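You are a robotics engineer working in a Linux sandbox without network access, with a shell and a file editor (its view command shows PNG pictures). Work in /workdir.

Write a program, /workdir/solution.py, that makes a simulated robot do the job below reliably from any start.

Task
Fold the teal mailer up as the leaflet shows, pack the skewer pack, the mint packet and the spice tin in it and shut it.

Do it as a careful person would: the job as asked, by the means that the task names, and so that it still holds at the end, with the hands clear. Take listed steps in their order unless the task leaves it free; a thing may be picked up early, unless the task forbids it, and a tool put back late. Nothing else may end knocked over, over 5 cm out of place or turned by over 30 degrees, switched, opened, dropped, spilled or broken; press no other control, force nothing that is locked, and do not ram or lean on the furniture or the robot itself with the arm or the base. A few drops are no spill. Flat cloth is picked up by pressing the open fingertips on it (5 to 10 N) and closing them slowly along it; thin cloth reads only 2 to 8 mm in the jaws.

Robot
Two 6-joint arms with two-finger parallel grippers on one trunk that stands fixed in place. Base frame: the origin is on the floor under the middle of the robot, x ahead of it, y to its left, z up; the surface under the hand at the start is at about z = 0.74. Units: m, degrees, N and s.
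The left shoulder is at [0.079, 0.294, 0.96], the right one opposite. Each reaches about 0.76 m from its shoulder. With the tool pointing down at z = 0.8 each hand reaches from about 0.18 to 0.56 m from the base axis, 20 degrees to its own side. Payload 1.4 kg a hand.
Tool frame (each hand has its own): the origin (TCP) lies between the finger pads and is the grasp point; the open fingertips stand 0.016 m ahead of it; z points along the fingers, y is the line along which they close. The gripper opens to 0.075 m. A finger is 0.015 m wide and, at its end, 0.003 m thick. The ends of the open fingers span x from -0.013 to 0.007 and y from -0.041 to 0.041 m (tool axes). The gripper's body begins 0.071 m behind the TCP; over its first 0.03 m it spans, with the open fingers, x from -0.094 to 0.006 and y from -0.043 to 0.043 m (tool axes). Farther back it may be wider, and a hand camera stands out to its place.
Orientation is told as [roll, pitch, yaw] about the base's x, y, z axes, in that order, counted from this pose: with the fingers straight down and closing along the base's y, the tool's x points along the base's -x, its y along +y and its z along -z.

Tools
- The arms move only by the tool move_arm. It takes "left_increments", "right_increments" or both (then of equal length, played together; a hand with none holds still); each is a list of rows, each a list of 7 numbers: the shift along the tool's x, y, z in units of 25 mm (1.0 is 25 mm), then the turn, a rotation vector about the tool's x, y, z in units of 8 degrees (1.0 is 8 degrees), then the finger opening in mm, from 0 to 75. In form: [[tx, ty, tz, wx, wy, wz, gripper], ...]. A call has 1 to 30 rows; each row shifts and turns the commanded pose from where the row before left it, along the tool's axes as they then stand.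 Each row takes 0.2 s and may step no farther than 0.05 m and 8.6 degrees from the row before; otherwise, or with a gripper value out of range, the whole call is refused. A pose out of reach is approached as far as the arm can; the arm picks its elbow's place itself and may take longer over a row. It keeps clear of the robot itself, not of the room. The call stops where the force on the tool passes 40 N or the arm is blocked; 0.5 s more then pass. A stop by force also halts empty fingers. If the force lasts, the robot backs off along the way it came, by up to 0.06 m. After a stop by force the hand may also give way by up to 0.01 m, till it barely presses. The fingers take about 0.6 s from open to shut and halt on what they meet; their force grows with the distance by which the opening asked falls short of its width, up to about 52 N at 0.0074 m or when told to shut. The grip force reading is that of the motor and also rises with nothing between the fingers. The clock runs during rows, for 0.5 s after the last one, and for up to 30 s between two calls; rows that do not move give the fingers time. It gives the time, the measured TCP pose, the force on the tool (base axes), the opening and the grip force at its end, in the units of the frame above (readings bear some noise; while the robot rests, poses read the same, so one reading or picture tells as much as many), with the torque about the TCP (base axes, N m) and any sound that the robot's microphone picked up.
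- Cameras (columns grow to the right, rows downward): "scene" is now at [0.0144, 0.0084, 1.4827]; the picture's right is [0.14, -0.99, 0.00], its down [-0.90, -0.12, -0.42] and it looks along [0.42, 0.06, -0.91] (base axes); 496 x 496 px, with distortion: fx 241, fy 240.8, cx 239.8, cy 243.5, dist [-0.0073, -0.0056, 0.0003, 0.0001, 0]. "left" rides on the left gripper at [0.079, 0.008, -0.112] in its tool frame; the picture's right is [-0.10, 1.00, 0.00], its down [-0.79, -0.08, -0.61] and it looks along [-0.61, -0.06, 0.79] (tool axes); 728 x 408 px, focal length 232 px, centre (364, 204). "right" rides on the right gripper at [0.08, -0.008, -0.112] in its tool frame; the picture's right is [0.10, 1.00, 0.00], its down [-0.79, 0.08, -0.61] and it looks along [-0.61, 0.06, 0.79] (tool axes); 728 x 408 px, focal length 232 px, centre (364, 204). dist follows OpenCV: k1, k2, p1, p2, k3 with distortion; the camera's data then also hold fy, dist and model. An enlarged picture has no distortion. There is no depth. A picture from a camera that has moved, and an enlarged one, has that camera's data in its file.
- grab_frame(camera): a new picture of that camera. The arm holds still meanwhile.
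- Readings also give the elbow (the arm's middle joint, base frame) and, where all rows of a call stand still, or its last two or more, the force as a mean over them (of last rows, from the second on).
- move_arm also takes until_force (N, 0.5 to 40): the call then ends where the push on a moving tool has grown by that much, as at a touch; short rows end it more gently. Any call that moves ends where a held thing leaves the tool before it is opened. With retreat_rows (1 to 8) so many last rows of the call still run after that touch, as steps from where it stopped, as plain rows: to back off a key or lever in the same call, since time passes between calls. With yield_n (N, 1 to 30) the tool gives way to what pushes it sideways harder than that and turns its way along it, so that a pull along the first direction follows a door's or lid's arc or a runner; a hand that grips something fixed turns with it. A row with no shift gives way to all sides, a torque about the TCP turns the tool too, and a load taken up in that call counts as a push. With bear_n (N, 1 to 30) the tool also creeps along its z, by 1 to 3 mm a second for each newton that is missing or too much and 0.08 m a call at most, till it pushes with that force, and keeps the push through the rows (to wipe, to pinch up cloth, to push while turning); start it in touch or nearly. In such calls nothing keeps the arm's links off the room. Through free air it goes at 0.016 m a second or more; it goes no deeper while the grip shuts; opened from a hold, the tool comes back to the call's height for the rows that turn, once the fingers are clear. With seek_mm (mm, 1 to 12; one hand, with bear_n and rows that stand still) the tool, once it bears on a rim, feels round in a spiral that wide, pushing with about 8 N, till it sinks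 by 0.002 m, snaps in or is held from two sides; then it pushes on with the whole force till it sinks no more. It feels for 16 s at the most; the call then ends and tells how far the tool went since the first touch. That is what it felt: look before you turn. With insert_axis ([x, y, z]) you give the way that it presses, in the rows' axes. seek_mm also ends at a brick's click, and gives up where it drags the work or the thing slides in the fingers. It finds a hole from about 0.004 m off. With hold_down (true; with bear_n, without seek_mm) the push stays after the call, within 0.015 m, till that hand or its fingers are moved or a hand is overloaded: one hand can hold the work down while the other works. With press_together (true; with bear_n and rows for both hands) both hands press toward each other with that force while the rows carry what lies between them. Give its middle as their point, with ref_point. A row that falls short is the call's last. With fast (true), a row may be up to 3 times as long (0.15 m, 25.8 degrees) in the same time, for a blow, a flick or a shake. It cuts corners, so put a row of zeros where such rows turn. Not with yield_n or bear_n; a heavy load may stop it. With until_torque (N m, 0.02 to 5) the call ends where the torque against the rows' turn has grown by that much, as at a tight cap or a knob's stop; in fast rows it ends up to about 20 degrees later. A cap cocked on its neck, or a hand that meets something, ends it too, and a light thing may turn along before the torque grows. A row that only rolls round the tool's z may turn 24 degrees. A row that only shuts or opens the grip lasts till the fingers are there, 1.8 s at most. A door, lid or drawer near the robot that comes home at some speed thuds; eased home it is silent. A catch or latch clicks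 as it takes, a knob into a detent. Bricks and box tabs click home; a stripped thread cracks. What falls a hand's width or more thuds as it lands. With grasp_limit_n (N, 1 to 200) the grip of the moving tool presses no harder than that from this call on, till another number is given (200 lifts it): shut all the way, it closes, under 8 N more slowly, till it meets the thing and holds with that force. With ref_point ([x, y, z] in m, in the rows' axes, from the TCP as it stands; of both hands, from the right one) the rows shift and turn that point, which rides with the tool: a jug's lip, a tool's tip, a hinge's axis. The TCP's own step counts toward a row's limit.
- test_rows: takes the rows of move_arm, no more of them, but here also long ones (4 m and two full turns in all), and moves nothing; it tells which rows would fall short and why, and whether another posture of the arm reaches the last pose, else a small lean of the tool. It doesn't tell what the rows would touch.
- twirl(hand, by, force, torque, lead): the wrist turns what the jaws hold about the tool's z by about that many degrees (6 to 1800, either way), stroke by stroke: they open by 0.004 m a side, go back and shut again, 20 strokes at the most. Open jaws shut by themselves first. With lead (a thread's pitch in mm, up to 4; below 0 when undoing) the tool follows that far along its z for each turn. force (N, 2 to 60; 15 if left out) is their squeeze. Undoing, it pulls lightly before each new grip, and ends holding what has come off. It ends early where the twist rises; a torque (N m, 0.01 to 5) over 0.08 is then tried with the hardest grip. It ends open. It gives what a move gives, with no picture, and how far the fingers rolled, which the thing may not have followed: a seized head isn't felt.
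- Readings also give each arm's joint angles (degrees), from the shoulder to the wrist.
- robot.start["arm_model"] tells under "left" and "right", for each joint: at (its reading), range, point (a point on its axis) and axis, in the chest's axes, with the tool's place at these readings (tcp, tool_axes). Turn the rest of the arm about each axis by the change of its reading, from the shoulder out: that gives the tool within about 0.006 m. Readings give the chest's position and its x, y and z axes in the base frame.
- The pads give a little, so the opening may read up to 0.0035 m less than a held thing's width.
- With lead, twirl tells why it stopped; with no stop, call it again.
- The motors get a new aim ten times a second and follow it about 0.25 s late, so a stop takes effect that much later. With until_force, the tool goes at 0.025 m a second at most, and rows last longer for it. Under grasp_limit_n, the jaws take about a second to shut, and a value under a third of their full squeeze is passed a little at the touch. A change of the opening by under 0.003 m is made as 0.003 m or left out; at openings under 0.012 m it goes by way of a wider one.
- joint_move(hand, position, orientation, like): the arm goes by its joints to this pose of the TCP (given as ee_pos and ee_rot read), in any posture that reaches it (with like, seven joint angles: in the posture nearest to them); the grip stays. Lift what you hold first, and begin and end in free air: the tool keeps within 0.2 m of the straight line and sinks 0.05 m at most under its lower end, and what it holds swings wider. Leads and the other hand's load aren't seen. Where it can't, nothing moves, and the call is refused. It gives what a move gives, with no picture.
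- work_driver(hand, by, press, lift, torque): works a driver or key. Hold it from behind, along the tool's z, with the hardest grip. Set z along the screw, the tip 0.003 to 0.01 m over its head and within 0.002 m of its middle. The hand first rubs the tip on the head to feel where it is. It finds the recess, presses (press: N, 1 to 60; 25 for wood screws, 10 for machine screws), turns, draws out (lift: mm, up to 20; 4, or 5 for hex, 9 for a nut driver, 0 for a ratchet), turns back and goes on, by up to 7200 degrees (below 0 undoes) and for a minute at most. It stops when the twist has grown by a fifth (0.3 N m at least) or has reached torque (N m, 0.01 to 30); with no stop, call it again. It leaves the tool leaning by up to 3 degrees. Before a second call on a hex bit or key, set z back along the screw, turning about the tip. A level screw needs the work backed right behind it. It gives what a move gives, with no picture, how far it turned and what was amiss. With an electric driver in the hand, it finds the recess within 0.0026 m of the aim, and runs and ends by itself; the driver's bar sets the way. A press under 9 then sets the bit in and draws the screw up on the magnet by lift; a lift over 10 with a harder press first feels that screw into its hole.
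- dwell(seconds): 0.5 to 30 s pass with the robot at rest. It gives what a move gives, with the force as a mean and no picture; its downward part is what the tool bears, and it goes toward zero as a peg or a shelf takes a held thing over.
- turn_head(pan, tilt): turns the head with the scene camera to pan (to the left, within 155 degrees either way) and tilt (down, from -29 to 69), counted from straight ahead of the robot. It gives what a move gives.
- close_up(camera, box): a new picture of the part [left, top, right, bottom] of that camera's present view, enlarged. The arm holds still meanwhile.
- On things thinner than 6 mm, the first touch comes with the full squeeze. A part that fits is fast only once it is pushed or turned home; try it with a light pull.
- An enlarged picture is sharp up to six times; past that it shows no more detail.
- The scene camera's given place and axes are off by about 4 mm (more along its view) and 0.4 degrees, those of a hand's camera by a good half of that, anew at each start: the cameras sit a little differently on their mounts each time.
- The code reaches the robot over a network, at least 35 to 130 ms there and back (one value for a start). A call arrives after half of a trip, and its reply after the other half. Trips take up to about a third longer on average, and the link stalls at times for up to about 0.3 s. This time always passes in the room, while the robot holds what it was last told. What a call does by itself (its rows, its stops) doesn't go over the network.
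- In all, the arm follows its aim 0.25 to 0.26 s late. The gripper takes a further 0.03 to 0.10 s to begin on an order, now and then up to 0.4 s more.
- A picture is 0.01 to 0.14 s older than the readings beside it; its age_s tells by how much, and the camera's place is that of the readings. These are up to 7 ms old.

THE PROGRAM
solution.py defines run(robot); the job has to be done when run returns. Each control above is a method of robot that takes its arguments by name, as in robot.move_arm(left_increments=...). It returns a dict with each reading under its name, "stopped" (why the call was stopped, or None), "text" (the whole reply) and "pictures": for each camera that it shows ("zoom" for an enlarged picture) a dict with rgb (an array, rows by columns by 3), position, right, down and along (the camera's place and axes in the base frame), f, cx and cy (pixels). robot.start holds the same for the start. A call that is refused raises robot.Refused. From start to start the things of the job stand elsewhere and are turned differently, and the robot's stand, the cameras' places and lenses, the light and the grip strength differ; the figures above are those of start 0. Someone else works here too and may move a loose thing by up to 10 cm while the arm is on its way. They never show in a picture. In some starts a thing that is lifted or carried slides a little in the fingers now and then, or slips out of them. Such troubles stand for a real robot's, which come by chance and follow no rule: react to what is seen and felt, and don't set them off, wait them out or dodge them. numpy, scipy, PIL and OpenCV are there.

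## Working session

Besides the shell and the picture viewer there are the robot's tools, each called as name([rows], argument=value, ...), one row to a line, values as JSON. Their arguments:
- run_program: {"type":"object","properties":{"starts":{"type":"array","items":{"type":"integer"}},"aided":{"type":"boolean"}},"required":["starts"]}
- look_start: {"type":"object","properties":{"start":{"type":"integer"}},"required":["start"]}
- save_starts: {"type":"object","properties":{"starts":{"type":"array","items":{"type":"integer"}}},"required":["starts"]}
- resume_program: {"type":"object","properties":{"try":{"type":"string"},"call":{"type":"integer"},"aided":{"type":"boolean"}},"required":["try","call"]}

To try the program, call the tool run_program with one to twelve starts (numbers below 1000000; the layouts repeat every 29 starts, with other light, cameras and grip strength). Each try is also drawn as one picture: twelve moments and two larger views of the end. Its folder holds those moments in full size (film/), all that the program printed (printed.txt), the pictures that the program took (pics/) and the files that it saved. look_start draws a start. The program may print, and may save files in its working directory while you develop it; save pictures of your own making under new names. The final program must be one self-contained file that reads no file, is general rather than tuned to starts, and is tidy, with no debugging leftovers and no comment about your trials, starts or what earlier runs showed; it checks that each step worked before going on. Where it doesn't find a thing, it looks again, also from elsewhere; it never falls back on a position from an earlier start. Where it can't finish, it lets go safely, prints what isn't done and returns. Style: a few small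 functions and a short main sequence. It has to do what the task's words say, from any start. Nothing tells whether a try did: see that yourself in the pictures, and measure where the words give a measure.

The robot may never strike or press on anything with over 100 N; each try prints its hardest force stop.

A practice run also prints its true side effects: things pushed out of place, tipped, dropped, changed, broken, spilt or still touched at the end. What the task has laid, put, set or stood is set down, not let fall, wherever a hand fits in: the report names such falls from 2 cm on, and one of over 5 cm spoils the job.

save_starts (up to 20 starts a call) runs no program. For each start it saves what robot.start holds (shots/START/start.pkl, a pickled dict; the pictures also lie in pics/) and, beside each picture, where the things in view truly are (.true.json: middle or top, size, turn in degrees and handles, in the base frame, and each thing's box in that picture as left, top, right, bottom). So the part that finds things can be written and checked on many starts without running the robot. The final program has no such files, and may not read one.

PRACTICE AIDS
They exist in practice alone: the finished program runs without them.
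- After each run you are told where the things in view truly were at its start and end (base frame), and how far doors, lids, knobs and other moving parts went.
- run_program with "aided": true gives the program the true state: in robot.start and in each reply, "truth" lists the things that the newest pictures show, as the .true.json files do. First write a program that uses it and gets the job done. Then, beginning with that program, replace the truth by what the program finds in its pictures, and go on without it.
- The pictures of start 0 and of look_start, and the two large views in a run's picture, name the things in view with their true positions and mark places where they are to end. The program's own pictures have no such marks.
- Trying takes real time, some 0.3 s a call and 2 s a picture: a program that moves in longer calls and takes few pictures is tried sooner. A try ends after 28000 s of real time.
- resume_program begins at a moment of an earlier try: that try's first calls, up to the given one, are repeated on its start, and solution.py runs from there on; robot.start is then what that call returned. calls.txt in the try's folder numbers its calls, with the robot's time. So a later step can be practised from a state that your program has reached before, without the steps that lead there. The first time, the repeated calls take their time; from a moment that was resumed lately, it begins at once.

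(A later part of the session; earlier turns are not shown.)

```bash
cd /workdir && cat src/7_fold.py src/8_pack.py 
```

```text
# ---------------------------------------------------------------- folding
# The card springs back by about a third, so each crease is bent well past its angle and held for a while.

PRY_AT = -70


def pin(job, arm, point, lean, back=70, over=35):
    """Pin the card to the table with the shut fingertips."""
    pose = job.box.hand((*point, 5), lean)
    arm.go(shifted(drawn_back(pose, back), over * UP), width=0)
    arm.press(pose, 16)


def look_again(job, loose=()):
    """See that the mailer has stayed where it was while a hand came to pin it."""
    before = job.box.place
    expect(np.linalg.norm(job.look(loose).place - before) < 20, 'the mailer has moved')
    return job.box


def over_wall(job, arm):
    arm.go(job.box.hand((-10, 110 * arm.side, 135), sided(arm.side, -60, 30, 33)), width=0)


def unpin(job, arm):
    arm.ease()
    arm.go(shifted(drawn_back(arm.goal, 70), 35 * UP))
    over_wall(job, arm)


def pry_front_edge(job, keys):
    """Press a fingertip against the front edge and raise it for a while. Keys: the front half's angle, the hand's tilt,
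    how far up the finger the edge lies, and the inward and upward force."""
    (left, right), box, pad = job.arms, job.box, finger(30)

    def outside(u, height):
        return box.hand((u, PRY_AT, height), (0, 8, -90), pad)

    def edge(angle, tilt, deep, inward, up):
        point = (61.5 - 193 * cos(angle), PRY_AT, floor + 193 * sin(angle))
        push = [inward * cos(angle) + up * sin(angle), inward / 8, up * cos(angle) - inward * sin(angle)]
        return box.hand(point, (0, tilt, -90), pad - deep * UP), 60, box.way(push)

    right.go(outside(-148, 60), width=60)
    right.press(outside(-142, 2), 4.5)
    floor, down = max(box.local(carry(right.pose, pad))[2], -4), left.push
    right.go(edge(0, 8, 0, 0, 0)[0], push=box.way([3, 0, -4]), step=3)
    job.play({right: right.stay(edge(0, 8, 0, 9, -3)[2]), left: left.stay(0.9 * down - box.way([2.5, 0, 0]))})
    right.follow([(0, 8, 0, 9, -1), (1.5, 8, 0, 9, 1.5), *keys], edge, [1, 2, 2, 9, 1.2], burst=15)
    job.wait(5)
    left.play(left.stay(down))
    right.follow([(*keys[-1][:3], 3, 0), (12, 12, keys[-1][2], 0, 0)], edge, [4, 4, 2, 9, 1.2])
    right.go(shifted(right.goal, box.way([-22, 0, 0])), shifted(right.goal, box.way([-22, -10, 20])), step=25)


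def raise_front_edge(job):
    """Pry the front half up while the back wall is held down: first by friction alone, which leaves a gap under the
    edge, then further with the finger in that gap."""
    pry_front_edge(job, [(4, 5, 0, 9, 2.5), (15, -3, 0, 9, 4.5), (27, -12, 0, 9, 5.5)])
    pry_front_edge(job, [(4, 11, 0, 9, 2), (15, 22, 1, 8, 3), (30, 30, 4, 7, 3), (44, 30, 8, 6, 3)])
    expect(job.guess({'base': 5, 'back': 5}, [(10, 10)]).angles['base'] > 6, 'the front edge has not risen')


def fold_front_wall(job):
    left, right = job.arms
    get_ready(job, flat=True)
    job.box = job.box.bent({'base': max(job.box.angles['base'], job.box.angles['back'])})
    pin(job, left, (108, 0), (-80, 44, -40))
    if look_again(job).point((-131.5, 0, 0), 'front')[2] < TABLE + 22:
        raise_front_edge(job)
    box, v = job.box, np.interp(job.box.place[1], [40, 115], [-50, -80])  # where the right hand reaches it

    def grip(angle, down):
        return box.bent({'base': 0, 'back': 0, 'front': angle}).pinching('front', (-107, v), 47), 0, -down * UP

    pinch, (u, _, height) = grip(62, 0)[0], box.local(box.point((-131.5, 0, 0), 'front'))
    low = np.clip(height - 26, 9, 45)

    def under(ahead, height):
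        return tool(box.point((u + ahead, v, height)), pinch[:3, 2], pinch[:3, 0], finger(-37.5 * np.sign(pinch[2, 1])))

    right.go(under(-12, low + 60), width=75)
    right.reach(under(-6, low + 11), step=15)
    right.go(under(0, low), under(16, low), step=4)
    route = right.route(pinch, step=5, turn=6)
    right.play([(joints, width, push) for (joints, _, push), width in zip(route, np.linspace(75, 0, len(route) + 1)[1:])])
    right.pinch('front wall', -3 * UP)
    left.ease()
    left.go(shifted(left.goal, box.way([0, 30, 60])), shifted(left.goal, box.way([-30, 200, 120])))
    right.follow([(62, 3), (100, 6), (155, 6)], grip, 5, burst=6)
    job.wait(9)
    right.follow([(155, 6), (100, 4)], grip, 6)
    right.let_go()
    right.lift(70)


def check_front_wall(job):
    box = job.guess({'front': 22, 'base': 4, 'back': 4}, [(80, 12, 12), (35, 12, 12), (0, 12, 12), (0, 0, 0)])
    expect(box.angles['front'] > 72, 'the front wall does not stand')


def fold_back_wall(job):
    """Swing the lid over by its left wing, the back wall with it."""
    (left, right), wing = job.arms, ('wing', 1)
    get_ready(job, flat=True)
    left.go(job.box.hand((170, 230, 160), (-62, 60, -80)), width=40)
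    job.box = job.box.bent({'base': 0})
    pin(job, right, (8, -18), (63, 22, -30), 0, 145)
    box = look_again(job)
    start = box.angles['back']

    def grip(back, lid, bend, heading, ahead=0, up=0):
        return box.bent({'back': back, 'lid': lid, wing: bend}).pinching(wing, (192, 120), heading), 0, box.way([ahead, 0, up])

    def under(ahead, v, up):
        axes = grip(start, 0, 30, -72)[0][:3, :3]
        point = box.point((61.5 + 130 * cos(start) + ahead, v, max(9, 130 * sin(start) - 16) + up))
        return tool(point, axes[:, 2], axes[:, 0], finger(-20 * np.sign(axes[2, 1])))

    rising = [(13, 2, 30, -73, 0, 2), (35, 3, 27, -82, -1, 2), (60, 3, 26, -92, -1.5, 2), (80, 0, 18, -102, -2, 0)]
    first = (start + 2, *(np.interp(start + 2, np.array(rising)[:, 0], column) for column in np.array(rising).T[1:]))
    upright, over = (86, 0, 16, -102, -2, -9), (158, -14, 0, -100, 0, -10)
    if start < 22:
        left.reach(under(-10, 172, 20), step=20)
        left.go(under(-9, 165, 0), step=4)
        left.go(under(2, 122, 0), step=8)
    else:
        left.reach(drawn_back(grip(*first)[0], 70), drawn_back(grip(*first)[0], 10), step=15)
    left.go(grip(*first)[0], width=14, step=5)
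    left.pinch('wing')
    left.follow([first, *(key for key in rising if key[0] > start + 10), upright], grip, [4, 4, 4, 4, 2, 3], burst=15)
    right.lift()
    right.go(box.hand((-20, -230, 150), (63, 35, -30)), box.hand((90, -220, 110), (80, 55, -30)))
    left.follow([upright, (110, 0, 12, -104, -4, -10), (135, -8, 4, -104, -3, -10), over], grip, 4, burst=4, gain=0.4)
    left.insist(6, gain=0.4, rows=4)
    left.follow([over, (120, -8, 8, -102, -1, -5), (98, -5, 16, -100, 0, -3)], grip, 6)
    left.let_go()


def check_back_wall(job):
    loose = {'back': 10, 'base': 3, 'lid': 4, ('wing', 1): 8, **both('back ear', 5)}
    box = job.guess(loose, [(84, 0, 0, 12, -10, -10), *((back, 0, 0, 12, 0, 0) for back in (60, 38, 14)), (12, 12, 0, 0, 0, 0)])
    expect(box.angles['back'] > 72, 'the back wall does not stand')


def push_flap(job, arm, name, v, keys):
    """Fold an ear or a wing in by pushing on its outer face. Keys: its angle, the fingertip's u, the lean, the force."""
    box = job.box

    def aim(angle, u, heading, tilt, roll, force, gap, out=0):
        pose = box.bent({name: angle}).behind(name, (u, arm.side * (v + out)), sided(arm.side, heading, tilt, roll), gap)
        return pose, 0, force * box.bent({name: angle - 12}).way(UP, name)

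    keys, upright = [(*keys[0][:5], 0, 24), *((*key, 0) for key in keys)], next(key for key in keys if key[0] == 90)
    arm.go(shifted(aim(*keys[0], 45)[0], 25 * UP), width=0)
    arm.reach(aim(*keys[0])[0])
    arm.follow(keys, aim, [8, 5, 6, 6, 6, 2, 8], burst=6)
    arm.insist()
    job.wait(6)
    arm.follow([keys[-1], (*keys[-2][:5], 0, 0), (*upright[:5], 0, 0), (75, *upright[1:5], 0, 20)], aim, [12, 8, 8, 8, 8, 2, 10])
    arm.go(shifted(arm.goal, box.way([0, 60 * arm.side, 20])), step=25)
    job.box = box.bent({name: 90})


# An ear is pushed low at first and upward, or its wall tips in and jams it on the base.
EARS = {'back ear': [(-10, 80, -72, 52, -90, 1), (45, 91, -65, 52, -100, 1), (90, 93, -58, 52, -108, 1),
                     (130, 93, -46, 47, -120, 1), (163, 93, -40, 48, -120, 0)],
        'front ear': [(0, -75, -84, 52, -80, 1), (50, -91, -70, 55, -90, 1), (90, -93, -70, 55, -98, 1),
                      (130, -93, -78, 57, -100, 1), (163, -93, -85, 62, -90, 0)]}


def push_ears(job, arm, enough):
    for ear, keys in EARS.items():
        if job.box.angles[ear, arm.side] < enough:
            push_flap(job, arm, (ear, arm.side), 145, keys)


def fold_ears(job, side):
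    arm, holder = job.hands(side)
    get_ready(job)
    over_wall(job, holder)
    pin(job, holder, (12, -13 * side), sided(side, 60, 27, -33))
    job.box = look_again(job).bent({'front': 76, 'back': 74})
    push_ears(job, arm, 80)
    unpin(job, holder)
    job.stand_by()


def check_ears(job, side):
    box = job.look({'front': 12, 'back': 12, **{(ear, side): 50 for ear in EARS}})
    expect(min(box.angles[ear, side] for ear in EARS) > 78, 'an ear has not stayed in')


def draw_walls_upright(job):
    """Press on each right ear and draw it inward, which pulls its wall along. A click ends this early."""
    arm, box, clicks = job.right, job.box, job.clicks
    arm.go(box.hand((-30, -150, 110), (72, 57, 0)), width=0)
    for wall, end, turned_in in (('front', -1, 92), ('back', 1, 104)):
        def aim(angle, ear, force):
            point = box.bent({wall: angle, (wall + ' ear', -1): ear}).point((128.5 * end, -125, CARD / 2), (wall + ' ear', -1))
            return box.hand(box.local(point), (62 - 10 * end, 60, -10), [6, 0, -3]), 0, box.way([-0.3 * force * end, 0, -force])

        start = box.angles[wall], box.angles[wall + ' ear', -1]
        arm.go(shifted(aim(*start, 0)[0], 25 * UP), step=25)
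        if job.clicks == clicks:
            arm.press(aim(*start, 0)[0], 4, 12)
            arm.follow([(*start, 5), (90, turned_in, 5)], aim, [3, 6, 3])
            arm.lift(30)
    arm.go(box.hand((0, -170, 130), (65, 57, 0)))


def square_up(job):
    get_ready(job)
    draw_walls_upright(job)
    job.stand_by()


def check_square(job):
    box = job.guess({'front': 12, 'back': 12}, [(82, 82)])
    expect(min(box.angles['front'], box.angles['back']) > 77, 'the walls lean out')


def rolled(side, outer, over):
    """A side flap's angles, with the outer wall at `outer` and the inner wall `over` that."""
    top = min(0.82 * over, 90)
    return {('outer', side): outer, ('top', side): top, ('inner', side): over - top}


def raise_side_edge(job, arm, holder):
    """Pry a side flap's end up by its edge, so that it stays a little raised; tells whether the finger kept its hold."""
    box, side, down = job.box, arm.side, holder.push
    inward, pad = box.way([0, -side, 0]), finger(20 * side)

    def edge(angle, force, up, out=0):
        point = (0, side * (176 + 73 * cos(angle) + out), floor + 73 * sin(angle))
        along, across = cos(0.85 * angle), sin(0.85 * angle)
        push = (force * along + up * across) * inward + (up * along - force * across) * UP
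        return box.astride(side, point, 8 + angle / 8, angle ** 2 / 235, pad), 40, push

    floor = 2
    arm.go(shifted(edge(0, 0, 0, 13)[0], 88 * UP), width=40)
    arm.press(edge(0, 0, 0, 10)[0], 3)
    floor = box.local(carry(arm.pose, pad))[2]
    arm.go(edge(0, 0, 0)[0], push=2 * inward - 4 * UP, step=3)
    job.play({arm: arm.stay(8.5 * inward - 3 * UP), holder: holder.stay(down - 2.5 * inward)})
    arm.follow([(0, 8.5, -1), (4, 8.5, 1), (30, 8, 1), (68, 6, 1)], edge, [3.5, 9, 9], burst=4)
    job.wait(2)
    held = (carry(arm.pose, pad) - carry(arm.goal, pad)) @ inward < 10
    holder.play(holder.stay(down))
    arm.follow([(68, 3, 0), (35, 0, 0)], edge, 8)
    arm.go(shifted(arm.goal, -40 * inward), step=25)
    return held


# A side flap's two angles, the hand's tilt, the opening and the downward force. The force slides the fingers deep, and
# the outward tilt lets the inner wall rise as its tabs ride over the base.
ROLL = [(0, 25, 50, 0, 0), (20, 38, 57, 10, 0), (45, 42, 60, 50, 0), (70, 45, 60, 75, 0), (90, 55, 58, 75, 0), (90, 90, 37, 63, 0),
        (90, 135, 7, 42, 3), (90, 148, -5, 38, 5), (90, 160, -13, 32, 0), (90, 170, -13, 24, 0), (90, 180, -13, 18, 0)]


def roll_side(job, arm):
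    """Roll a side flap up and over the ears between the open fingers."""
    box, side = job.box, arm.side

    def aim(outer, over, tilt, width, down):
        point = box.local(box.bent(rolled(side, outer, over)).point((18, 223 * side, 0), ('inner', side)))
        return box.astride(side, point, tilt, 38, finger(-side * width / 2)), width, -down * UP

    if box.angles['top', side] + box.angles['inner', side] > 85:  # curled already, so the lower finger has to raise it
        keys, out = ROLL[4:], box.way([0, 85 * side, -25])
    else:
        keys, out = [key for key in ROLL if key[0] > box.angles['outer', side] - 15], box.way([0, 40 * side, 0])
    start, width, _ = aim(*keys[0])
    start = shifted(start, (8 if keys[0][0] else -4) * UP)
    arm.go(shifted(start, out + 25 * UP), width=width, step=25, turn=6)
    arm.reach(shifted(start, out))
    arm.go(start, step=10)
    for last, key in zip(keys, keys[1:]):
        arm.glide([last, key], aim)
        expect(arm.off(arm.aim) < (15 if key[0] < 90 else 25 + 2 * key[-1]), 'the side flap jams')


def seat(job, arm, tilt, height=16):
    """The pose with the fingers astride a rolled side wall and the palm on its top."""
    return job.box.astride(arm.side, (18, (90.5 - 0.36 * tilt) * arm.side, height), tilt, 38, finger(-9 * arm.side))


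def squeeze_side(job, arm):
    """Squeeze a rolled side wall while no load holds its tabs on the base, which brings them over the slots."""
    arm.ease()
    arm.play(arm.route(seat(job, arm, -4, 20), step=4) + [(arm.solve(seat(job, arm, -4, 20), arm.aim), 6, NONE)] * 5)


def press_home(job, arm, tilt, width, force):
    """Bear on a rolled side wall with the palm. Tilted outward, the fingers keep its tabs over the slots."""
    route = arm.route(seat(job, arm, tilt), step=4, push=-6 * UP)
    rows = [(arm.width, 10), (arm.width, force), *[(width, force)] * 3]
    with suppress(Trouble):  # the sudden give can stop the arm
        arm.play(route + [(route[-1][0], opening, -n * UP) for opening, n in rows])


def pin_base(job, holder):
    over_wall(job, holder)
    pin(job, holder, (7, 34 * holder.side), sided(holder.side, -66, 35, 20))


def lock_side(job, arm, holder):
    """Press a rolled side wall ever harder until both its tabs have clicked home, then level its top."""
    press_home(job, arm, -11, 18, 14)
    for tilt, width, force in ((-11, 15, 18), (-8, 15, 22), (-11, 14, 26), (-5, 14, 26), (-9, 15, 26)):
        if job.clicks < 2:
            squeeze_side(job, arm)
            press_home(job, arm, tilt, width, force)
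        if job.clicks < 2 and holder is job.right and tilt == -11:  # leaning walls lift the ears, which prop the top
            if holder.push.any():
                unpin(job, holder)
            draw_walls_upright(job)
    press_home(job, arm, 2, 18, 14)
    if job.clicks < 2 and not holder.push.any():
        pin_base(job, holder)


def fold_side_wall(job, side):
    arm, holder = job.hands(side)
    get_ready(job)
    pin_base(job, holder)
    if look_again(job, {(ear, side): 10 for ear in EARS}).corners(('inner', side))[:, 2].max() < TABLE + 18:
        push_ears(job, arm, 82)
        expect(raise_side_edge(job, arm, holder), 'the finger has slipped off the side flap')
        job.box = job.box.bent(rolled(side, 1, 25))
    roll_side(job, arm)
    job.box = job.box.bent({**rolled(side, 90, 180), ('front ear', side): 90, ('back ear', side): 90})
    lock_side(job, arm, holder)
    arm.ease()
    arm.grip(36)
    arm.go(shifted(arm.goal, 75 * UP), job.box.hand((-40, 215 * side, 140), sided(side, -60, 42, -75)), step=25)
    if holder.push.any():
        unpin(job, holder)
    job.stand_by()


def check_side_wall(job, side):
    states = [(90, 180), (50, 113), (50, 60), (50, 25), (25, 25), (1, 25), (0, 0)]
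    box = job.guess({**dict.fromkeys(rolled(side, 0, 0), 10), 'front': 4, 'back': 4}, [rolled(side, *state).values() for state in states])
    expect(box.angles['outer', side] > 83 and box.angles['top', side] + box.angles['inner', side] > 160, 'a side wall does not stand')
    expect(job.clicks >= 2, 'the tabs of a side wall have not clicked home')
    job.clicks = 0


# ---------------------------------------------------------------- packing and shutting

def gripping(point, heading, cant=0):
    """The pose that holds a flat thing by its long sides, canted about its length."""
    point = np.asarray(point, float)
    return hinged(point, np.radians(cant) * level(heading)) @ tool(point, *leaning(heading, 20, 0))


def bed_of(name):
    """The height in the mailer of what one of the goods is laid on."""
    return CARD + sum(GOODS[other][2] for other in list(GOODS)[:list(GOODS).index(name)])


def over_bed(job, arm, name, u, v, height):
    """The grip on one of the goods over the mailer, canted so that the wrist clears the lid."""
    return gripping(job.box.point((u, v, bed_of(name) + 5 + height)), job.box.place[2] - 81 * arm.side, 8 * arm.side)


def take(arm, name, pose, width):
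    arm.reach(shifted(pose, 22 * UP), width=width)
    arm.reach(pose, step=6)
    arm.grip(0, 20)
    arm.fetched = pose
    expect(abs(arm.opening - GOODS[name][1]) < 5, f'the fingers missed the {name}')


def set_down(job, arm, name):
    above, v = 96 - bed_of(name), -3.5 * arm.side  # a thing comes to lie a little toward the arm
    arm.reach(over_bed(job, arm, name, 0, v, 10), step=10)
    expect(abs(arm.opening - GOODS[name][1]) < 5, f'the {name} has slipped')
    arm.go(over_bed(job, arm, name, 0, v, -1), push=-UP, step=3)
    arm.fetched = None
    arm.grip(GOODS[name][1] + 9)
    arm.go(over_bed(job, arm, name, 0, v, above), over_bed(job, arm, name, -15, 230 * arm.side, above + 20), step=25)
    job.stand_back()


def lies_in_box(job, name):
    """The (u, v) and the heading with which one of the goods lies in the mailer, or None."""
    box = job.look()
    for place in find_good(job.zoom(box.corners('base'), 12), name, bed_of(name)):
        spot = box.local([*place[:2], TABLE])[:2]
        if (np.abs(spot) < [45, 70]).all():
            return np.array([*spot, place[2] - box.place[2]])


def off_grip(job, arm, name):
    """How much farther a carried thing's leading end stands out of the grip than half its length."""
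    length, width, thickness = GOODS[name]
    top = np.array(list(product(range(length), range(-width // 2, width // 2, 4), [thickness - 5])))
    points = carry(frame(carry(arm.pose, TIP), turning(np.radians(bearing(arm.pose[:3, 2])) * UP)), top)
    view = job.zoom(points, 25)
    return max(top[sample(patches_of(view, name), view.pixels(points)) > 0.5, 0], default=length / 2) - length / 2


def fetch(job, name):
    """Carry one of the goods low over the table, then over a side wall into the mailer."""
    arm = park(job, name, stencil([job.box.point([(-150, -180, 0), (-150, 180, 0), (150, 180, 0), (150, -180, 0)])]))
    place, above = job.goods[name], 96 - bed_of(name)
    natural = outward(arm, place)[1] - 15 * arm.side
    start = np.array([*place[:2], TABLE + 5, natural + wrapped(place[2] - natural, 180)])
    end = np.array([*job.box.point((-15, 225 * arm.side, 42)), job.box.place[2] - 81 * arm.side])
    pick, arm.width = gripping(start[:3], start[3]), 75
    arm.play(arm.swing(arm.solve(shifted(pick, 80 * UP), NEUTRAL)))
    take(arm, name, pick, 75)
    arm.go(*(gripping(row[:3], row[3]) for row in np.linspace(start + [0, 0, 34, 0], end, 4)), step=25, turn=6)
    expect(abs(arm.opening - GOODS[name][1]) < 5 and abs(off_grip(job, arm, name)) < 14, f'the {name} has slipped')
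    job.look()
    arm.go(*(over_bed(job, arm, name, u, v * arm.side, above) for u, v in ((-15, 205), (-8, 60), (0, 0))), step=25, turn=6)
    set_down(job, arm, name)


def regrasp(job, name, spot):
    """Take one of the goods up in the mailer, with the hand that it is turned for, and lay it in the middle."""
    arm = min(job.arms, key=lambda arm: abs(wrapped(spot[2] + 81 * arm.side, 180)))
    turn = np.radians(np.clip(wrapped(spot[2] + 81 * arm.side, 180), -12, 12))
    pose, arm.width = over_bed(job, arm, name, *spot[:2], 1), min(GOODS[name][1] + 26, 73)
    arm.play(arm.swing(arm.solve(over_bed(job, arm, name, -15, 230 * arm.side, 110), NEUTRAL)))
    arm.go(over_bed(job, arm, name, *spot[:2], 96 - bed_of(name)))
    take(arm, name, hinged(carry(pose, TIP), turn * UP) @ pose, arm.width)
    set_down(job, arm, name)


def pack(job, name):
    """Lay one of the goods lengthwise in the middle of the mailer, on those before it."""
    job.stand_back()
    spot = lies_in_box(job, name)
    if (np.abs(job.box.place - HOME) > [25, 40, 8]).any():
        centre(job)
    if spot is None:
        fetch(job, name)
    else:
        regrasp(job, name, spot)


def check_packed(job, name):
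    spot = lies_in_box(job, name)
    expect(spot is not None, f'the {name} is not in the mailer')
    job.goods.pop(name, None)
    job.unpacked = [other for other in job.unpacked if other != name]
    expect(abs(spot[0]) < 12 and abs(spot[1]) < min(85 - GOODS[name][0] / 2, 20), f'the {name} does not lie in the middle')


def hold_down(job):
    """Bear on the top of the left wall with two fingertips, clear of the lid's way at first."""
    pose = job.box.hand((-29, 101, 73), (-90, 48, 180), TIP + [-7, 0, 0])
    job.left.go(shifted(drawn_back(pose, 80), 20 * UP), width=40)
    job.left.press(pose, 11)


def let_up(job):
    job.left.ease()
    job.left.go(*(shifted(job.left.goal, job.box.way(way)) for way in ([0, 8, 14], [0, 90, 75])), step=20)


def tuck_grip(box, side):
    return box.pinching('tuck', (294, 62 * side), -108 * side, -side)


def take_tuck(job, arm):
    pose = tuck_grip(job.box, arm.side)
    arm.go(drawn_back(pose, 75), width=32)
    arm.reach(drawn_back(pose, 40), pose, step=15)
    arm.pinch('tuck flap')


def fold_tuck(job):
    get_ready(job)
    hold_down(job)
    box, arm = job.look({'lid': 4, 'tuck': 4}), job.right

    def aim(tuck, lid, back, down):
        return tuck_grip(box.bent({'tuck': tuck, 'lid': lid}), arm.side), 0, box.way([back, 0, -down])

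    take_tuck(job, arm)
    start, over = box.angles['tuck'], (124, -20, 1, 5)
    arm.follow([(start, box.angles['lid'], 0, 0), (start + 30, 0, 1, 2), over], aim, [5, 3, 2, 2], burst=6)
    job.wait(6)
    arm.follow([over, (66, 1, 0, 0)], aim, 6)
    arm.let_go(80, 32)
    let_up(job)
    job.stand_by()


def check_tuck(job):
    expect(job.guess({'tuck': 14, 'lid': 4}, [(70,), (40,), (10,)]).angles['tuck'] > 58, 'the tuck flap has not stayed bent')


WING = [(-10, 188, -80, 62, -90, 0), (15, 188, -77, 61, -92, 3), (90, 188, -68, 60, -100, 4), (130, 188, -55, 58, -110, 3)]


def wing_angle(job, side):
    return job.guess({('wing', side): 14, 'lid': 4}, [(90,), (50,), (10,)]).angles['wing', side]


def fold_wing(job, side):
    """A wing has to stand nearly square to pass between the wall and the goods, so it is bent further by steps."""
    arm, holder = job.hands(side)
    get_ready(job)
    take_tuck(job, holder)
    holder.play(holder.stay(-6 * UP))
    job.look()
    furthest = 147
    for _ in range(3):
        push_flap(job, arm, ('wing', side), 134, [*WING, (furthest, 188, -47, 60, -110, 3)])
        short = 89 - wing_angle(job, side)
        if not 3 < short < 15:
            break
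        furthest += 1.5 * short
    holder.let_go(80, 32)


def check_wing(job, side):
    expect(wing_angle(job, side) > 83, 'a wing has not stayed in')


def track_front_wall(job):
    """A pull on the lid can drag the mailer along. The hand hides most of it, but the front wall shows how far."""
    view, box = job.close_view(), job.box.bent({'lid': 50, 'tuck': 132})
    fits = [fit_mailer(view, box.moved(box.place - [back, 0, 0]), {}) for back in (0, 8, 16)]
    job.box = max((fit for fit in [box, *fits] if (np.abs(fit.place - box.place) < [26, 14, 6]).all()), key=partial(explained, view))


def lead_tuck_in(job, arm):
    """Squeeze the lid and its tuck flap to a wedge between the fingers, and bring it over to pass behind the front wall."""
    def aim(lid, tuck, tilt, width, back, down):
        point = job.box.local(job.box.bent({'lid': lid, 'tuck': tuck}).point((294, -15, 0), 'tuck'))
        return job.box.hand(point, (0, tilt, -90), finger(width / 2)), width, job.box.way([back, 0, -down])

    hold_down(job)
    lid, tuck = job.look().angles['lid'], job.box.angles['tuck']
    first, bent = (lid - 4, tuck - 4, max(10, 46 - lid), 60, 0, 0), (np.clip(lid, 16, 40), 124, 10, 54, 2, 3.5)
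    wedge, above = (max(bent[0] + 2, 32), 126, 14, 35, 0.5, 2), (58, 121, 34, 36, 0, 2)
    start = aim(*first)[0]
    arm.go(shifted(start, job.box.way([-30, -150, 30])), shifted(start, job.box.way([-20, 0, 30])), width=60)
    arm.reach(start)
    arm.glide([first, (np.clip(lid, 10, 45), 102, 28, 60, 1, 3), bent], aim)
    arm.insist(2, 0.7)
    arm.glide([bent, (bent[0] + 2, 126, 10, 35, 0.5, 2), wedge], aim)
    let_up(job)
    arm.glide([wedge, (45, 126, 25, 35, 0, 2), above], aim)
    track_front_wall(job)
    arm.glide([above, (68, 114, 37, 39, 0, 2)], aim)
    arm.insist(1, 0.7)


def shut_lid(job):
    """Once the tuck flap is in, one finger presses the lid home, and the other is turned and opened clear of the front wall."""
    get_ready(job)
    arm = job.right

    def on_lid(lid, width):
        point = job.box.local(job.box.bent({'lid': lid}).point((226, -8, 0), 'lid'))
        return job.box.hand(point, (0, 15, -90), finger(-width / 2))

    if job.look().angles['lid'] < 66:
        lead_tuck_in(job, arm)
    else:
        arm.go(shifted(on_lid(60, 48), job.box.way([0, -150, 30])), on_lid(60, 48), width=48)
    for lid, width, force in ((76, 46, 2), (78, 60, 2), (80, 74, 3), (88, 74, 4), (90, 74, 8), (90, 74, 14)):
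        arm.go(on_lid(lid, width), width=width, push=-force * UP, step=4)
    job.wait(10)
    arm.ease()
    arm.go(*(shifted(arm.goal, job.box.way(way)) for way in ([0, 0, 60], [-20, 0, 150], [-20, -150, 150])))


def lid_from_the_side(view, box):
    """The mailer with its lid at the angle that best fits the teal that shows above the right wall."""
    points = box.point(list(product(range(-45, 20, 8), [-92], range(72, 170, 2))))
    teal, eye = sample(view.teal, view.pixels(points)) > 0.5, view.camera[:3, 3]
    return max((box.bent({'lid': angle}) for angle in range(92)), key=lambda box: (np.isfinite(box.first_hit(eye, points)) == teal).sum())


def check_lid(job):
    """From above, a lid ajar looks much like a shut one, so a hand's camera looks at it from the side."""
    job.stand_back()
    job.guess({'lid': 8, 'tuck': 8}, [(90, 88), (55, 70), (30, 85)])
    job.stand_by()
    job.right.reach(job.box.hand((-20, -190, 80), (80, 57, 0)), width=75)
    job.box = lid_from_the_side(job.from_hand(job.right), job.box)
    job.stand_by()
    job.stand_back()
    box = job.guess({'tuck': 8, 'lid': 1}, [(90,), (65,)])
    expect(box.angles['lid'] > 86 and box.angles['tuck'] > 78, 'the lid is not shut')
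```

```bash
cd /workdir && cat src/9_run.py; cat dev/hooks.py; cat c.sh
```

```text
# ---------------------------------------------------------------- the job

def for_both_sides(what, act, check):
    return [(what.format(word), partial(act, side=side), partial(check, side=side)) for word, side in (('left', 1), ('right', -1))]


STEPS = [('find the blank', survey, None),
         ('calibrate the arms', calibrate_arms, None),
         ('make room', make_room, None),
         ('fold the front wall', fold_front_wall, check_front_wall),
         ('fold the back wall', fold_back_wall, check_back_wall),
         ('centre the mailer', centre, None),
         *for_both_sides('fold the {} ears', fold_ears, check_ears),
         ('square the walls up', square_up, check_square),
         *for_both_sides('lock the {} wall', fold_side_wall, check_side_wall),
         *((f'pack the {name}', partial(pack, name=name), partial(check_packed, name=name)) for name in GOODS),
         ('fold the tuck flap', fold_tuck, check_tuck),
         *for_both_sides('fold the {} wing', fold_wing, check_wing),
         ('shut the lid', shut_lid, check_lid)]
TRIES = 5


def put_back(arm):
    """Set what a hand still carries down where it was taken."""
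    pose, arm.fetched = arm.fetched, None
    if pose is not None and arm.opening > 20:
        arm.go(*(shifted(stage, (TABLE + 120 - stage[2, 3]) * UP) for stage in (arm.goal, pose)), step=25, turn=6)
        arm.press(pose, 1)


def retreat(job):
    """Let go of whatever the hands touch and take them away, last the one that holds the mailer down."""
    for arm in sorted(job.arms, key=lambda arm: -arm.push[2] * (arm.width == 0)):
        with suppress(Trouble):
            put_back(arm)
        with suppress(Trouble):
            arm.ease()
            for _ in range(2):
                arm.grip(min(75, 3 * arm.opening + 14))
                arm.go(drawn_back(arm.goal, 35), step=20)
        with suppress(Trouble):
            while arm.goal[2, 3] < TABLE + 200:
                arm.lift(50)
    with suppress(Trouble):
        job.stand_back()


def attempt(job, action):
    try:
        action(job)
        return True
    except Trouble as trouble:
        print(trouble)
        retreat(job)
        return False


def carry_out(job, act, check):
    """Try a step until it is done. Where it has a check, that alone tells, and what it sees guides the next try."""
    for _ in range(TRIES):
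        acted = attempt(job, act)
        if attempt(job, check) if check else acted:
            return True
    return False


def run(robot):
    job = Job(robot)
    for number, (_, act, check) in enumerate(STEPS):
        if not carry_out(job, act, check):
            print('Not done:', ', '.join(step[0] for step in STEPS[number:]))
            return
    print('The mailer is folded, packed and shut.')


# ---------------------------------------------------------------- DEV HOOKS
import pickle, sys, zlib, base64, time
CK = ''
np.set_printoptions(precision=1, suppress=True, linewidth=200)
NAMES = {'front wall': 'front', 'back wall': 'back', 'lid': 'lid', 'tuck flap': 'tuck'}
for _w, _s in (('left', 1), ('right', -1)):
    for _a, _b in (('front ear',) * 2, ('back ear',) * 2, ('outer wall', 'outer'), ('wall top', 'top'), ('inner wall', 'inner'), ('lid wing', 'wing')): NAMES[f'{_w} {_a}'] = (_b, _s)
def _short(n): return n if isinstance(n, str) else 'rl'[n[1] > 0] + ''.join(w[0] for w in n[0].split()).upper()
def log(*a):
    with open('log.txt', 'a') as f: print(*a, file=f)
SEEN = {}; TR = {}; JLOG = False
def _ints(v): return ','.join(str(round(a)) for a in v)
def _truth(r):
    T = {t['name'].replace('teal mailer ', ''): t for t in r.get('truth', [])}; now = {_short(n): T[k]['now'] for k, n in NAMES.items() if k in T}
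    if 'teal mailer' in T: m = T['teal mailer']; now.update(x=m['centre'][0] * 1000, y=m['centre'][1] * 1000, yaw=wrapped(m['yaw'] + 90), base=m['tilt'])
    for k in GOODS:
        if k in T: now.update({k[:2] + c: 1000 * v for c, v in zip('xyz', T[k]['centre'])}); now[k[:2] + 'w'] = T[k]['yaw']; now[k[:2] + 't'] = T[k]['tilt']
    TR.update(now); new = {k: round(v) for k, v in now.items() if abs(SEEN.get(k, 0) - round(v)) > 1}; SEEN.update(new)
    return ' '.join(f'{k}={v}' for k, v in new.items())
def _where():
    f = sys._getframe(2); out = []
    while f and f.f_code.co_name != 'carry_out':
        if f.f_code.co_name not in ('play', '_logplay', 'go', 'move', '<lambda>', '_carry', 'attempt', 'guess'): out.append(f'{f.f_code.co_name}:{f.f_lineno}')
        f = f.f_back
    return '<'.join(out[:2])
_move = Rig.move
def _logmove(g, control, **kw):
    r = _move(g, control, **kw); s = ''
    for a in g.arms:
        if a.name + '_increments' in kw and getattr(g, 'box', None):
            at = lambda P: g.box.local(carry(P, TIP))
            s += f" {a.name[0].upper()} p{_ints(at(a.pose))} e{_ints(at(a.pose) - at(a.goal))} w{a.opening:.0f} F{_ints(r[a.name + '_wrist_force'])}"
            if a.off(a.aim) > (12 if _where().startswith('reach') else 24) or JLOG: s += f" q{_ints(np.degrees(a.joints))} sent{_ints(np.degrees(a.sent))}"
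    snd = f"SOUND {r['heard']}" if r.get('heard') else ''
    log(f"  {r['time_s']:.0f} {_where()}{s} | {_truth(r)} {snd} {'STOP ' + r['stopped'][:150] if r.get('stopped') else ''}".rstrip()); return r
Rig.move = _logmove
_call = Rig.call
def _logcall(g, control, **kw):
    r = _call(g, control, **kw); g.last = r; return r
Rig.call = _logcall
_jlook = Job.look
def _loglook(job, *a, **k):
    prior = (job.box.place, job.box.angles)
    try: return _jlook(job, *a, **k)
    finally:
        t = _truth(job.last); b = job.box
        if 'truth' in job.last and any(prior[1].values()):
            p = job.last['pictures']['zoom']; pickle.dump(dict(pic={**p, 'rgb': cv2.imencode('.png', p['rgb'])[1]}, eye=job.eye, prior=prior, args=(a, k), true=dict(TR), got=(b.place, b.angles), where=_where()), open(f"look_{job.reply['time_s']:04.0f}.pkl", 'wb'))
        log(f"{job.reply['time_s']:.0f} LOOK {_where()} {b.place}" + (f" d{_ints(b.place - [TR['x'], TR['y'], TR['yaw']])} " if 'x' in TR else ' ') + ' '.join(f'{_short(n)}={v:.0f}' + (f'({TR[_short(n)]:.0f})' if abs(TR.get(_short(n), v) - v) > 2.5 else '') for n, v in b.angles.items() if abs(v) > 2.5 or abs(TR.get(_short(n), 0)) > 2.5), '|', t)
Job.look = _loglook
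_jfind = Job.find
def _logfind(job, name):
    old = job.goods.get(name, np.zeros(3)); p = _jfind(job, name)
    if np.abs(old - p)[:2].max() > 3: log(f"{job.reply['time_s']:.0f} FOUND {name} {p}")
    return p
Job.find = _logfind
_expect = expect
def expect(c, what):
    if not c: log('TROUBLE', what, _where())
    _expect(c, what)
def save(job, name):
    sc = {k: getattr(job.scene, k) for k in ('camera', 'focal', 'centre', 'size')}
    pickle.dump(dict(i=job.index, t=job.reply['time_s'], start={k: v for k, v in job.first.items() if k not in ('pictures', 'truth')}, arms=[{k: v for k, v in a.__dict__.items() if k != 'rig'} for a in job.arms], scene=sc,
        box=(job.box.place, job.box.angles), job={k: v for k, v in job.__dict__.items() if k not in ('robot', 'reply', 'left', 'right', 'arms', 'scene', 'box', 'first', 'last')}), open(f'ck_{name}.pkl', 'wb'))
_carry = carry_out; STOP = 99
def carry_out(job, step, check):
    i = [s[1] for s in STEPS].index(step)
    if i < FIRST: return True
    if i >= STOP: return False
    job.index = i
    if job.scene is not None: save(job, i)
    log(f"{job.reply['time_s']:.0f} STEP {i} {STEPS[i][0]}")
    ok = _carry(job, step, check)
    if i == 1: log('ERRORS', *[f'{np.degrees(a.errors[:6])} {a.errors[6:]}' for a in job.arms], 'edge', job.edge)
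    return ok
_init = Job.__init__; FIRST = 0
def _resume(job, robot):
    global FIRST
    ck = pickle.loads(zlib.decompress(base64.b64decode(CK))) if CK else None
    if not ck: _init(job, robot); job.first = robot.start; return
    class Old: start = ck['start']
    _init(job, Old); job.robot, job.reply, job.first, FIRST = robot, robot.start, ck['start'], ck['i']; job.__dict__.update(ck['job']); job.box = Mailer(*ck['box'])
    job.scene = View.__new__(View); job.scene.__dict__.update(ck['scene'])
    for a, d in zip(job.arms, ck['arms']): a.__dict__.update(d)
Job.__init__ = _resume
#!/bin/bash
# [CK=runs/X/ck_N.pkl] [STOP=n] ./c.sh [extra.py] : build solution.py with the dev hooks
cd /workdir; cat src/*.py dev/hooks.py "$@" > solution.py
[ -n "$STOP" ] && echo "STOP = $STOP" >> solution.py
if [ -n "$CK" ]; then python3 - <<P
import pickle,os,zlib,base64
raw=open('$CK','rb').read(); open('solution.py','a').write(f"CK = '{base64.b64encode(zlib.compress(raw)).decode()}'\n")
t=pickle.loads(raw)['t']; d=os.path.dirname('$CK')
L=[l.split() for l in open(d+'/calls.txt')]; print('RESUME',os.path.basename(d),[(l[0],l[3][:9]) for l in L if l[0].isdigit() and abs(float(l[1])-t)<0.06])
P
fi
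python3 -m py_compile solution.py
```

```bash
cd /workdir && cat l.sh sl.sh; for s in 32 43; do echo == $s; grep -a -E "STEP|TROUBLE|STOP" runs/100_start$s/log.txt | cut -c1-260; done; ls *.png leaf* 2>/dev/null | head -20
```

```text
#!/bin/bash
# ./l.sh runs/X [all] : short log
if [ -n "$2" ]; then grep -v "stand_back\|wait:" $1/log.txt | cut -c1-${W:-200}; else grep "STEP\|LOOK\|TROUBLE\|STOP\|ERRORS\|FOUND\|SOUND\|PRESS" $1/log.txt | cut -c1-${W:-200}; fi
#!/bin/bash
# ./sl.sh runs/X from_time to_time : compact log slice
./l.sh $1 all | awk -v a=$2 -v b=$3 '{t=$1+0; if(t>0)T=t; if(T>=a&&T<=b)print}' | grep -v "reach:263\|relax:\|retreat" | sed -E 's/^ +//; s/:[0-9]+<[a-zA-Z_]+:[0-9]+//; s/STOP stopped in (row [0-9]+) \([a-z]+ hand\): (.{22}).*/STOP \2/' | cut -c1-${W:-135}
== 32
0 STEP 0 find the blank
5 STEP 1 calibrate the arms
64 STEP 2 make room
194 STEP 3 fold the front wall
308 STEP 4 fold the back wall
374 STEP 5 centre the mailer
386 STEP 6 fold the left ears
461 STEP 7 fold the right ears
534 STEP 8 square the walls up
566 STEP 9 lock the left wall
  628 follow:314<glide:320 L p14,102,35 e-5,-1,1 w17 F-1,0,1 | lFE=90 lBE=90 lT=67 lI=112  STOP stopped in row 6 (left hand): the held thing left the tool; the commanded pose is now the measured one
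TROUBLE the arm stopped: right hand out of reach, approached as far as the arm can unpin:1133<lock_side:1422
TROUBLE the tabs of a side wall have not clicked home check_side_wall:1452
  760 press_home:1405<lock_side:1424 L p12,99,13 e-6,0,-2 w14 F-1,0,2 | front=88 back=88 x=430 y=-2 yaw=-1  STOP stopped in row 4 (left hand): the held thing left the tool; the commanded pose is now the measured one
772 STEP 10 lock the right wall
  856 ease:285<squeeze_side:1396 R p19,-102,20 e1,0,3 w15 F-1,0,1 | rT=67 rI=112  STOP stopped in row 4 (right hand): the held thing left the tool; the commanded pose is now the measured one
  856 relax:387<ease:285 |   STOP stopped (right hand): the held thing left the tool; the commanded pose is now the measured one
  865 press_home:1405<lock_side:1424 R p21,-98,18 e3,1,2 w13 F-1,0,2 |   STOP stopped in row 4 (right hand): the held thing left the tool; the commanded pose is now the measured one
882 STEP 11 pack the skewer pack
930 STEP 12 pack the mint packet
970 STEP 13 pack the spice tin
1006 STEP 14 fold the tuck flap
1056 STEP 15 fold the left wing
1102 STEP 16 fold the right wing
1151 STEP 17 shut the lid
  1181 follow:314<glide:320 R p32,-15,156 e8,0,-4 w34 F-3,-3,-2 | lid=10 tuck=139 sky=-2  STOP stopped in row 6 (right hand): the held thing left the tool; the commanded pose is now the measured one
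== 43
0 STEP 0 find the blank
6 STEP 1 calibrate the arms
64 STEP 2 make room
  188 slide:950<park:983 L p-244,70,17 e-44,62,6 w0 F0,0,1 q-14,45,109,-15,94,-78 sent-8,39,131,-14,94,-70 | mix=558 miy=486  STOP stopped in row 30 (left hand): the arm was blocked; the commanded pose is now the measured one
TROUBLE the arm stopped: stopped in row 30 (left hand): the arm was blocked; the commanded pose is now the measured one slide:950<park:983
320 STEP 3 fold the front wall
432 STEP 4 fold the back wall
495 STEP 5 centre the mailer
536 STEP 6 fold the left ears
611 STEP 7 fold the right ears
687 STEP 8 square the walls up
717 STEP 9 lock the left wall
  779 follow:314<glide:320 L p18,98,35 e-1,-1,1 w24 F-1,1,2 | lFE=92 lBE=92 lT=75 lI=95 x=444  STOP stopped in row 6 (left hand): the held thing left the tool; the commanded pose is now the measured one
  784 follow:314<glide:320 L p20,101,36 e2,-2,3 w21 F0,-1,0 | lFE=90 lBE=90 lT=70 lI=106  STOP stopped in row 3 (left hand): the held thing left the tool; the commanded pose is now the measured one
805 STEP 10 lock the right wall
TROUBLE the side flap jams roll_side:1386<fold_side_wall:1437
TROUBLE a side wall does not stand check_side_wall:1451
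  944 follow:314<glide:320 R p18,-92,35 e0,4,-3 w32 F-1,0,1 | rFE=92 rT=97 rI=64  STOP stopped in row 6 (right hand): the held thing left the tool; the commanded pose is now the measured one
  952 follow:314<glide:320 R p21,-99,39 e3,4,6 w18 F1,1,0 | rFE=90 rBE=90 rT=80 rI=99  STOP stopped in row 6 (right hand): the held thing left the tool; the commanded pose is now the measured one
972 STEP 11 pack the skewer pack
1042 STEP 12 pack the mint packet
1079 STEP 13 pack the spice tin
1119 STEP 14 fold the tuck flap
1171 STEP 15 fold the left wing
1216 STEP 16 fold the right wing
TROUBLE a wing has not stayed in check_wing:1629
1337 STEP 17 shut the lid
```

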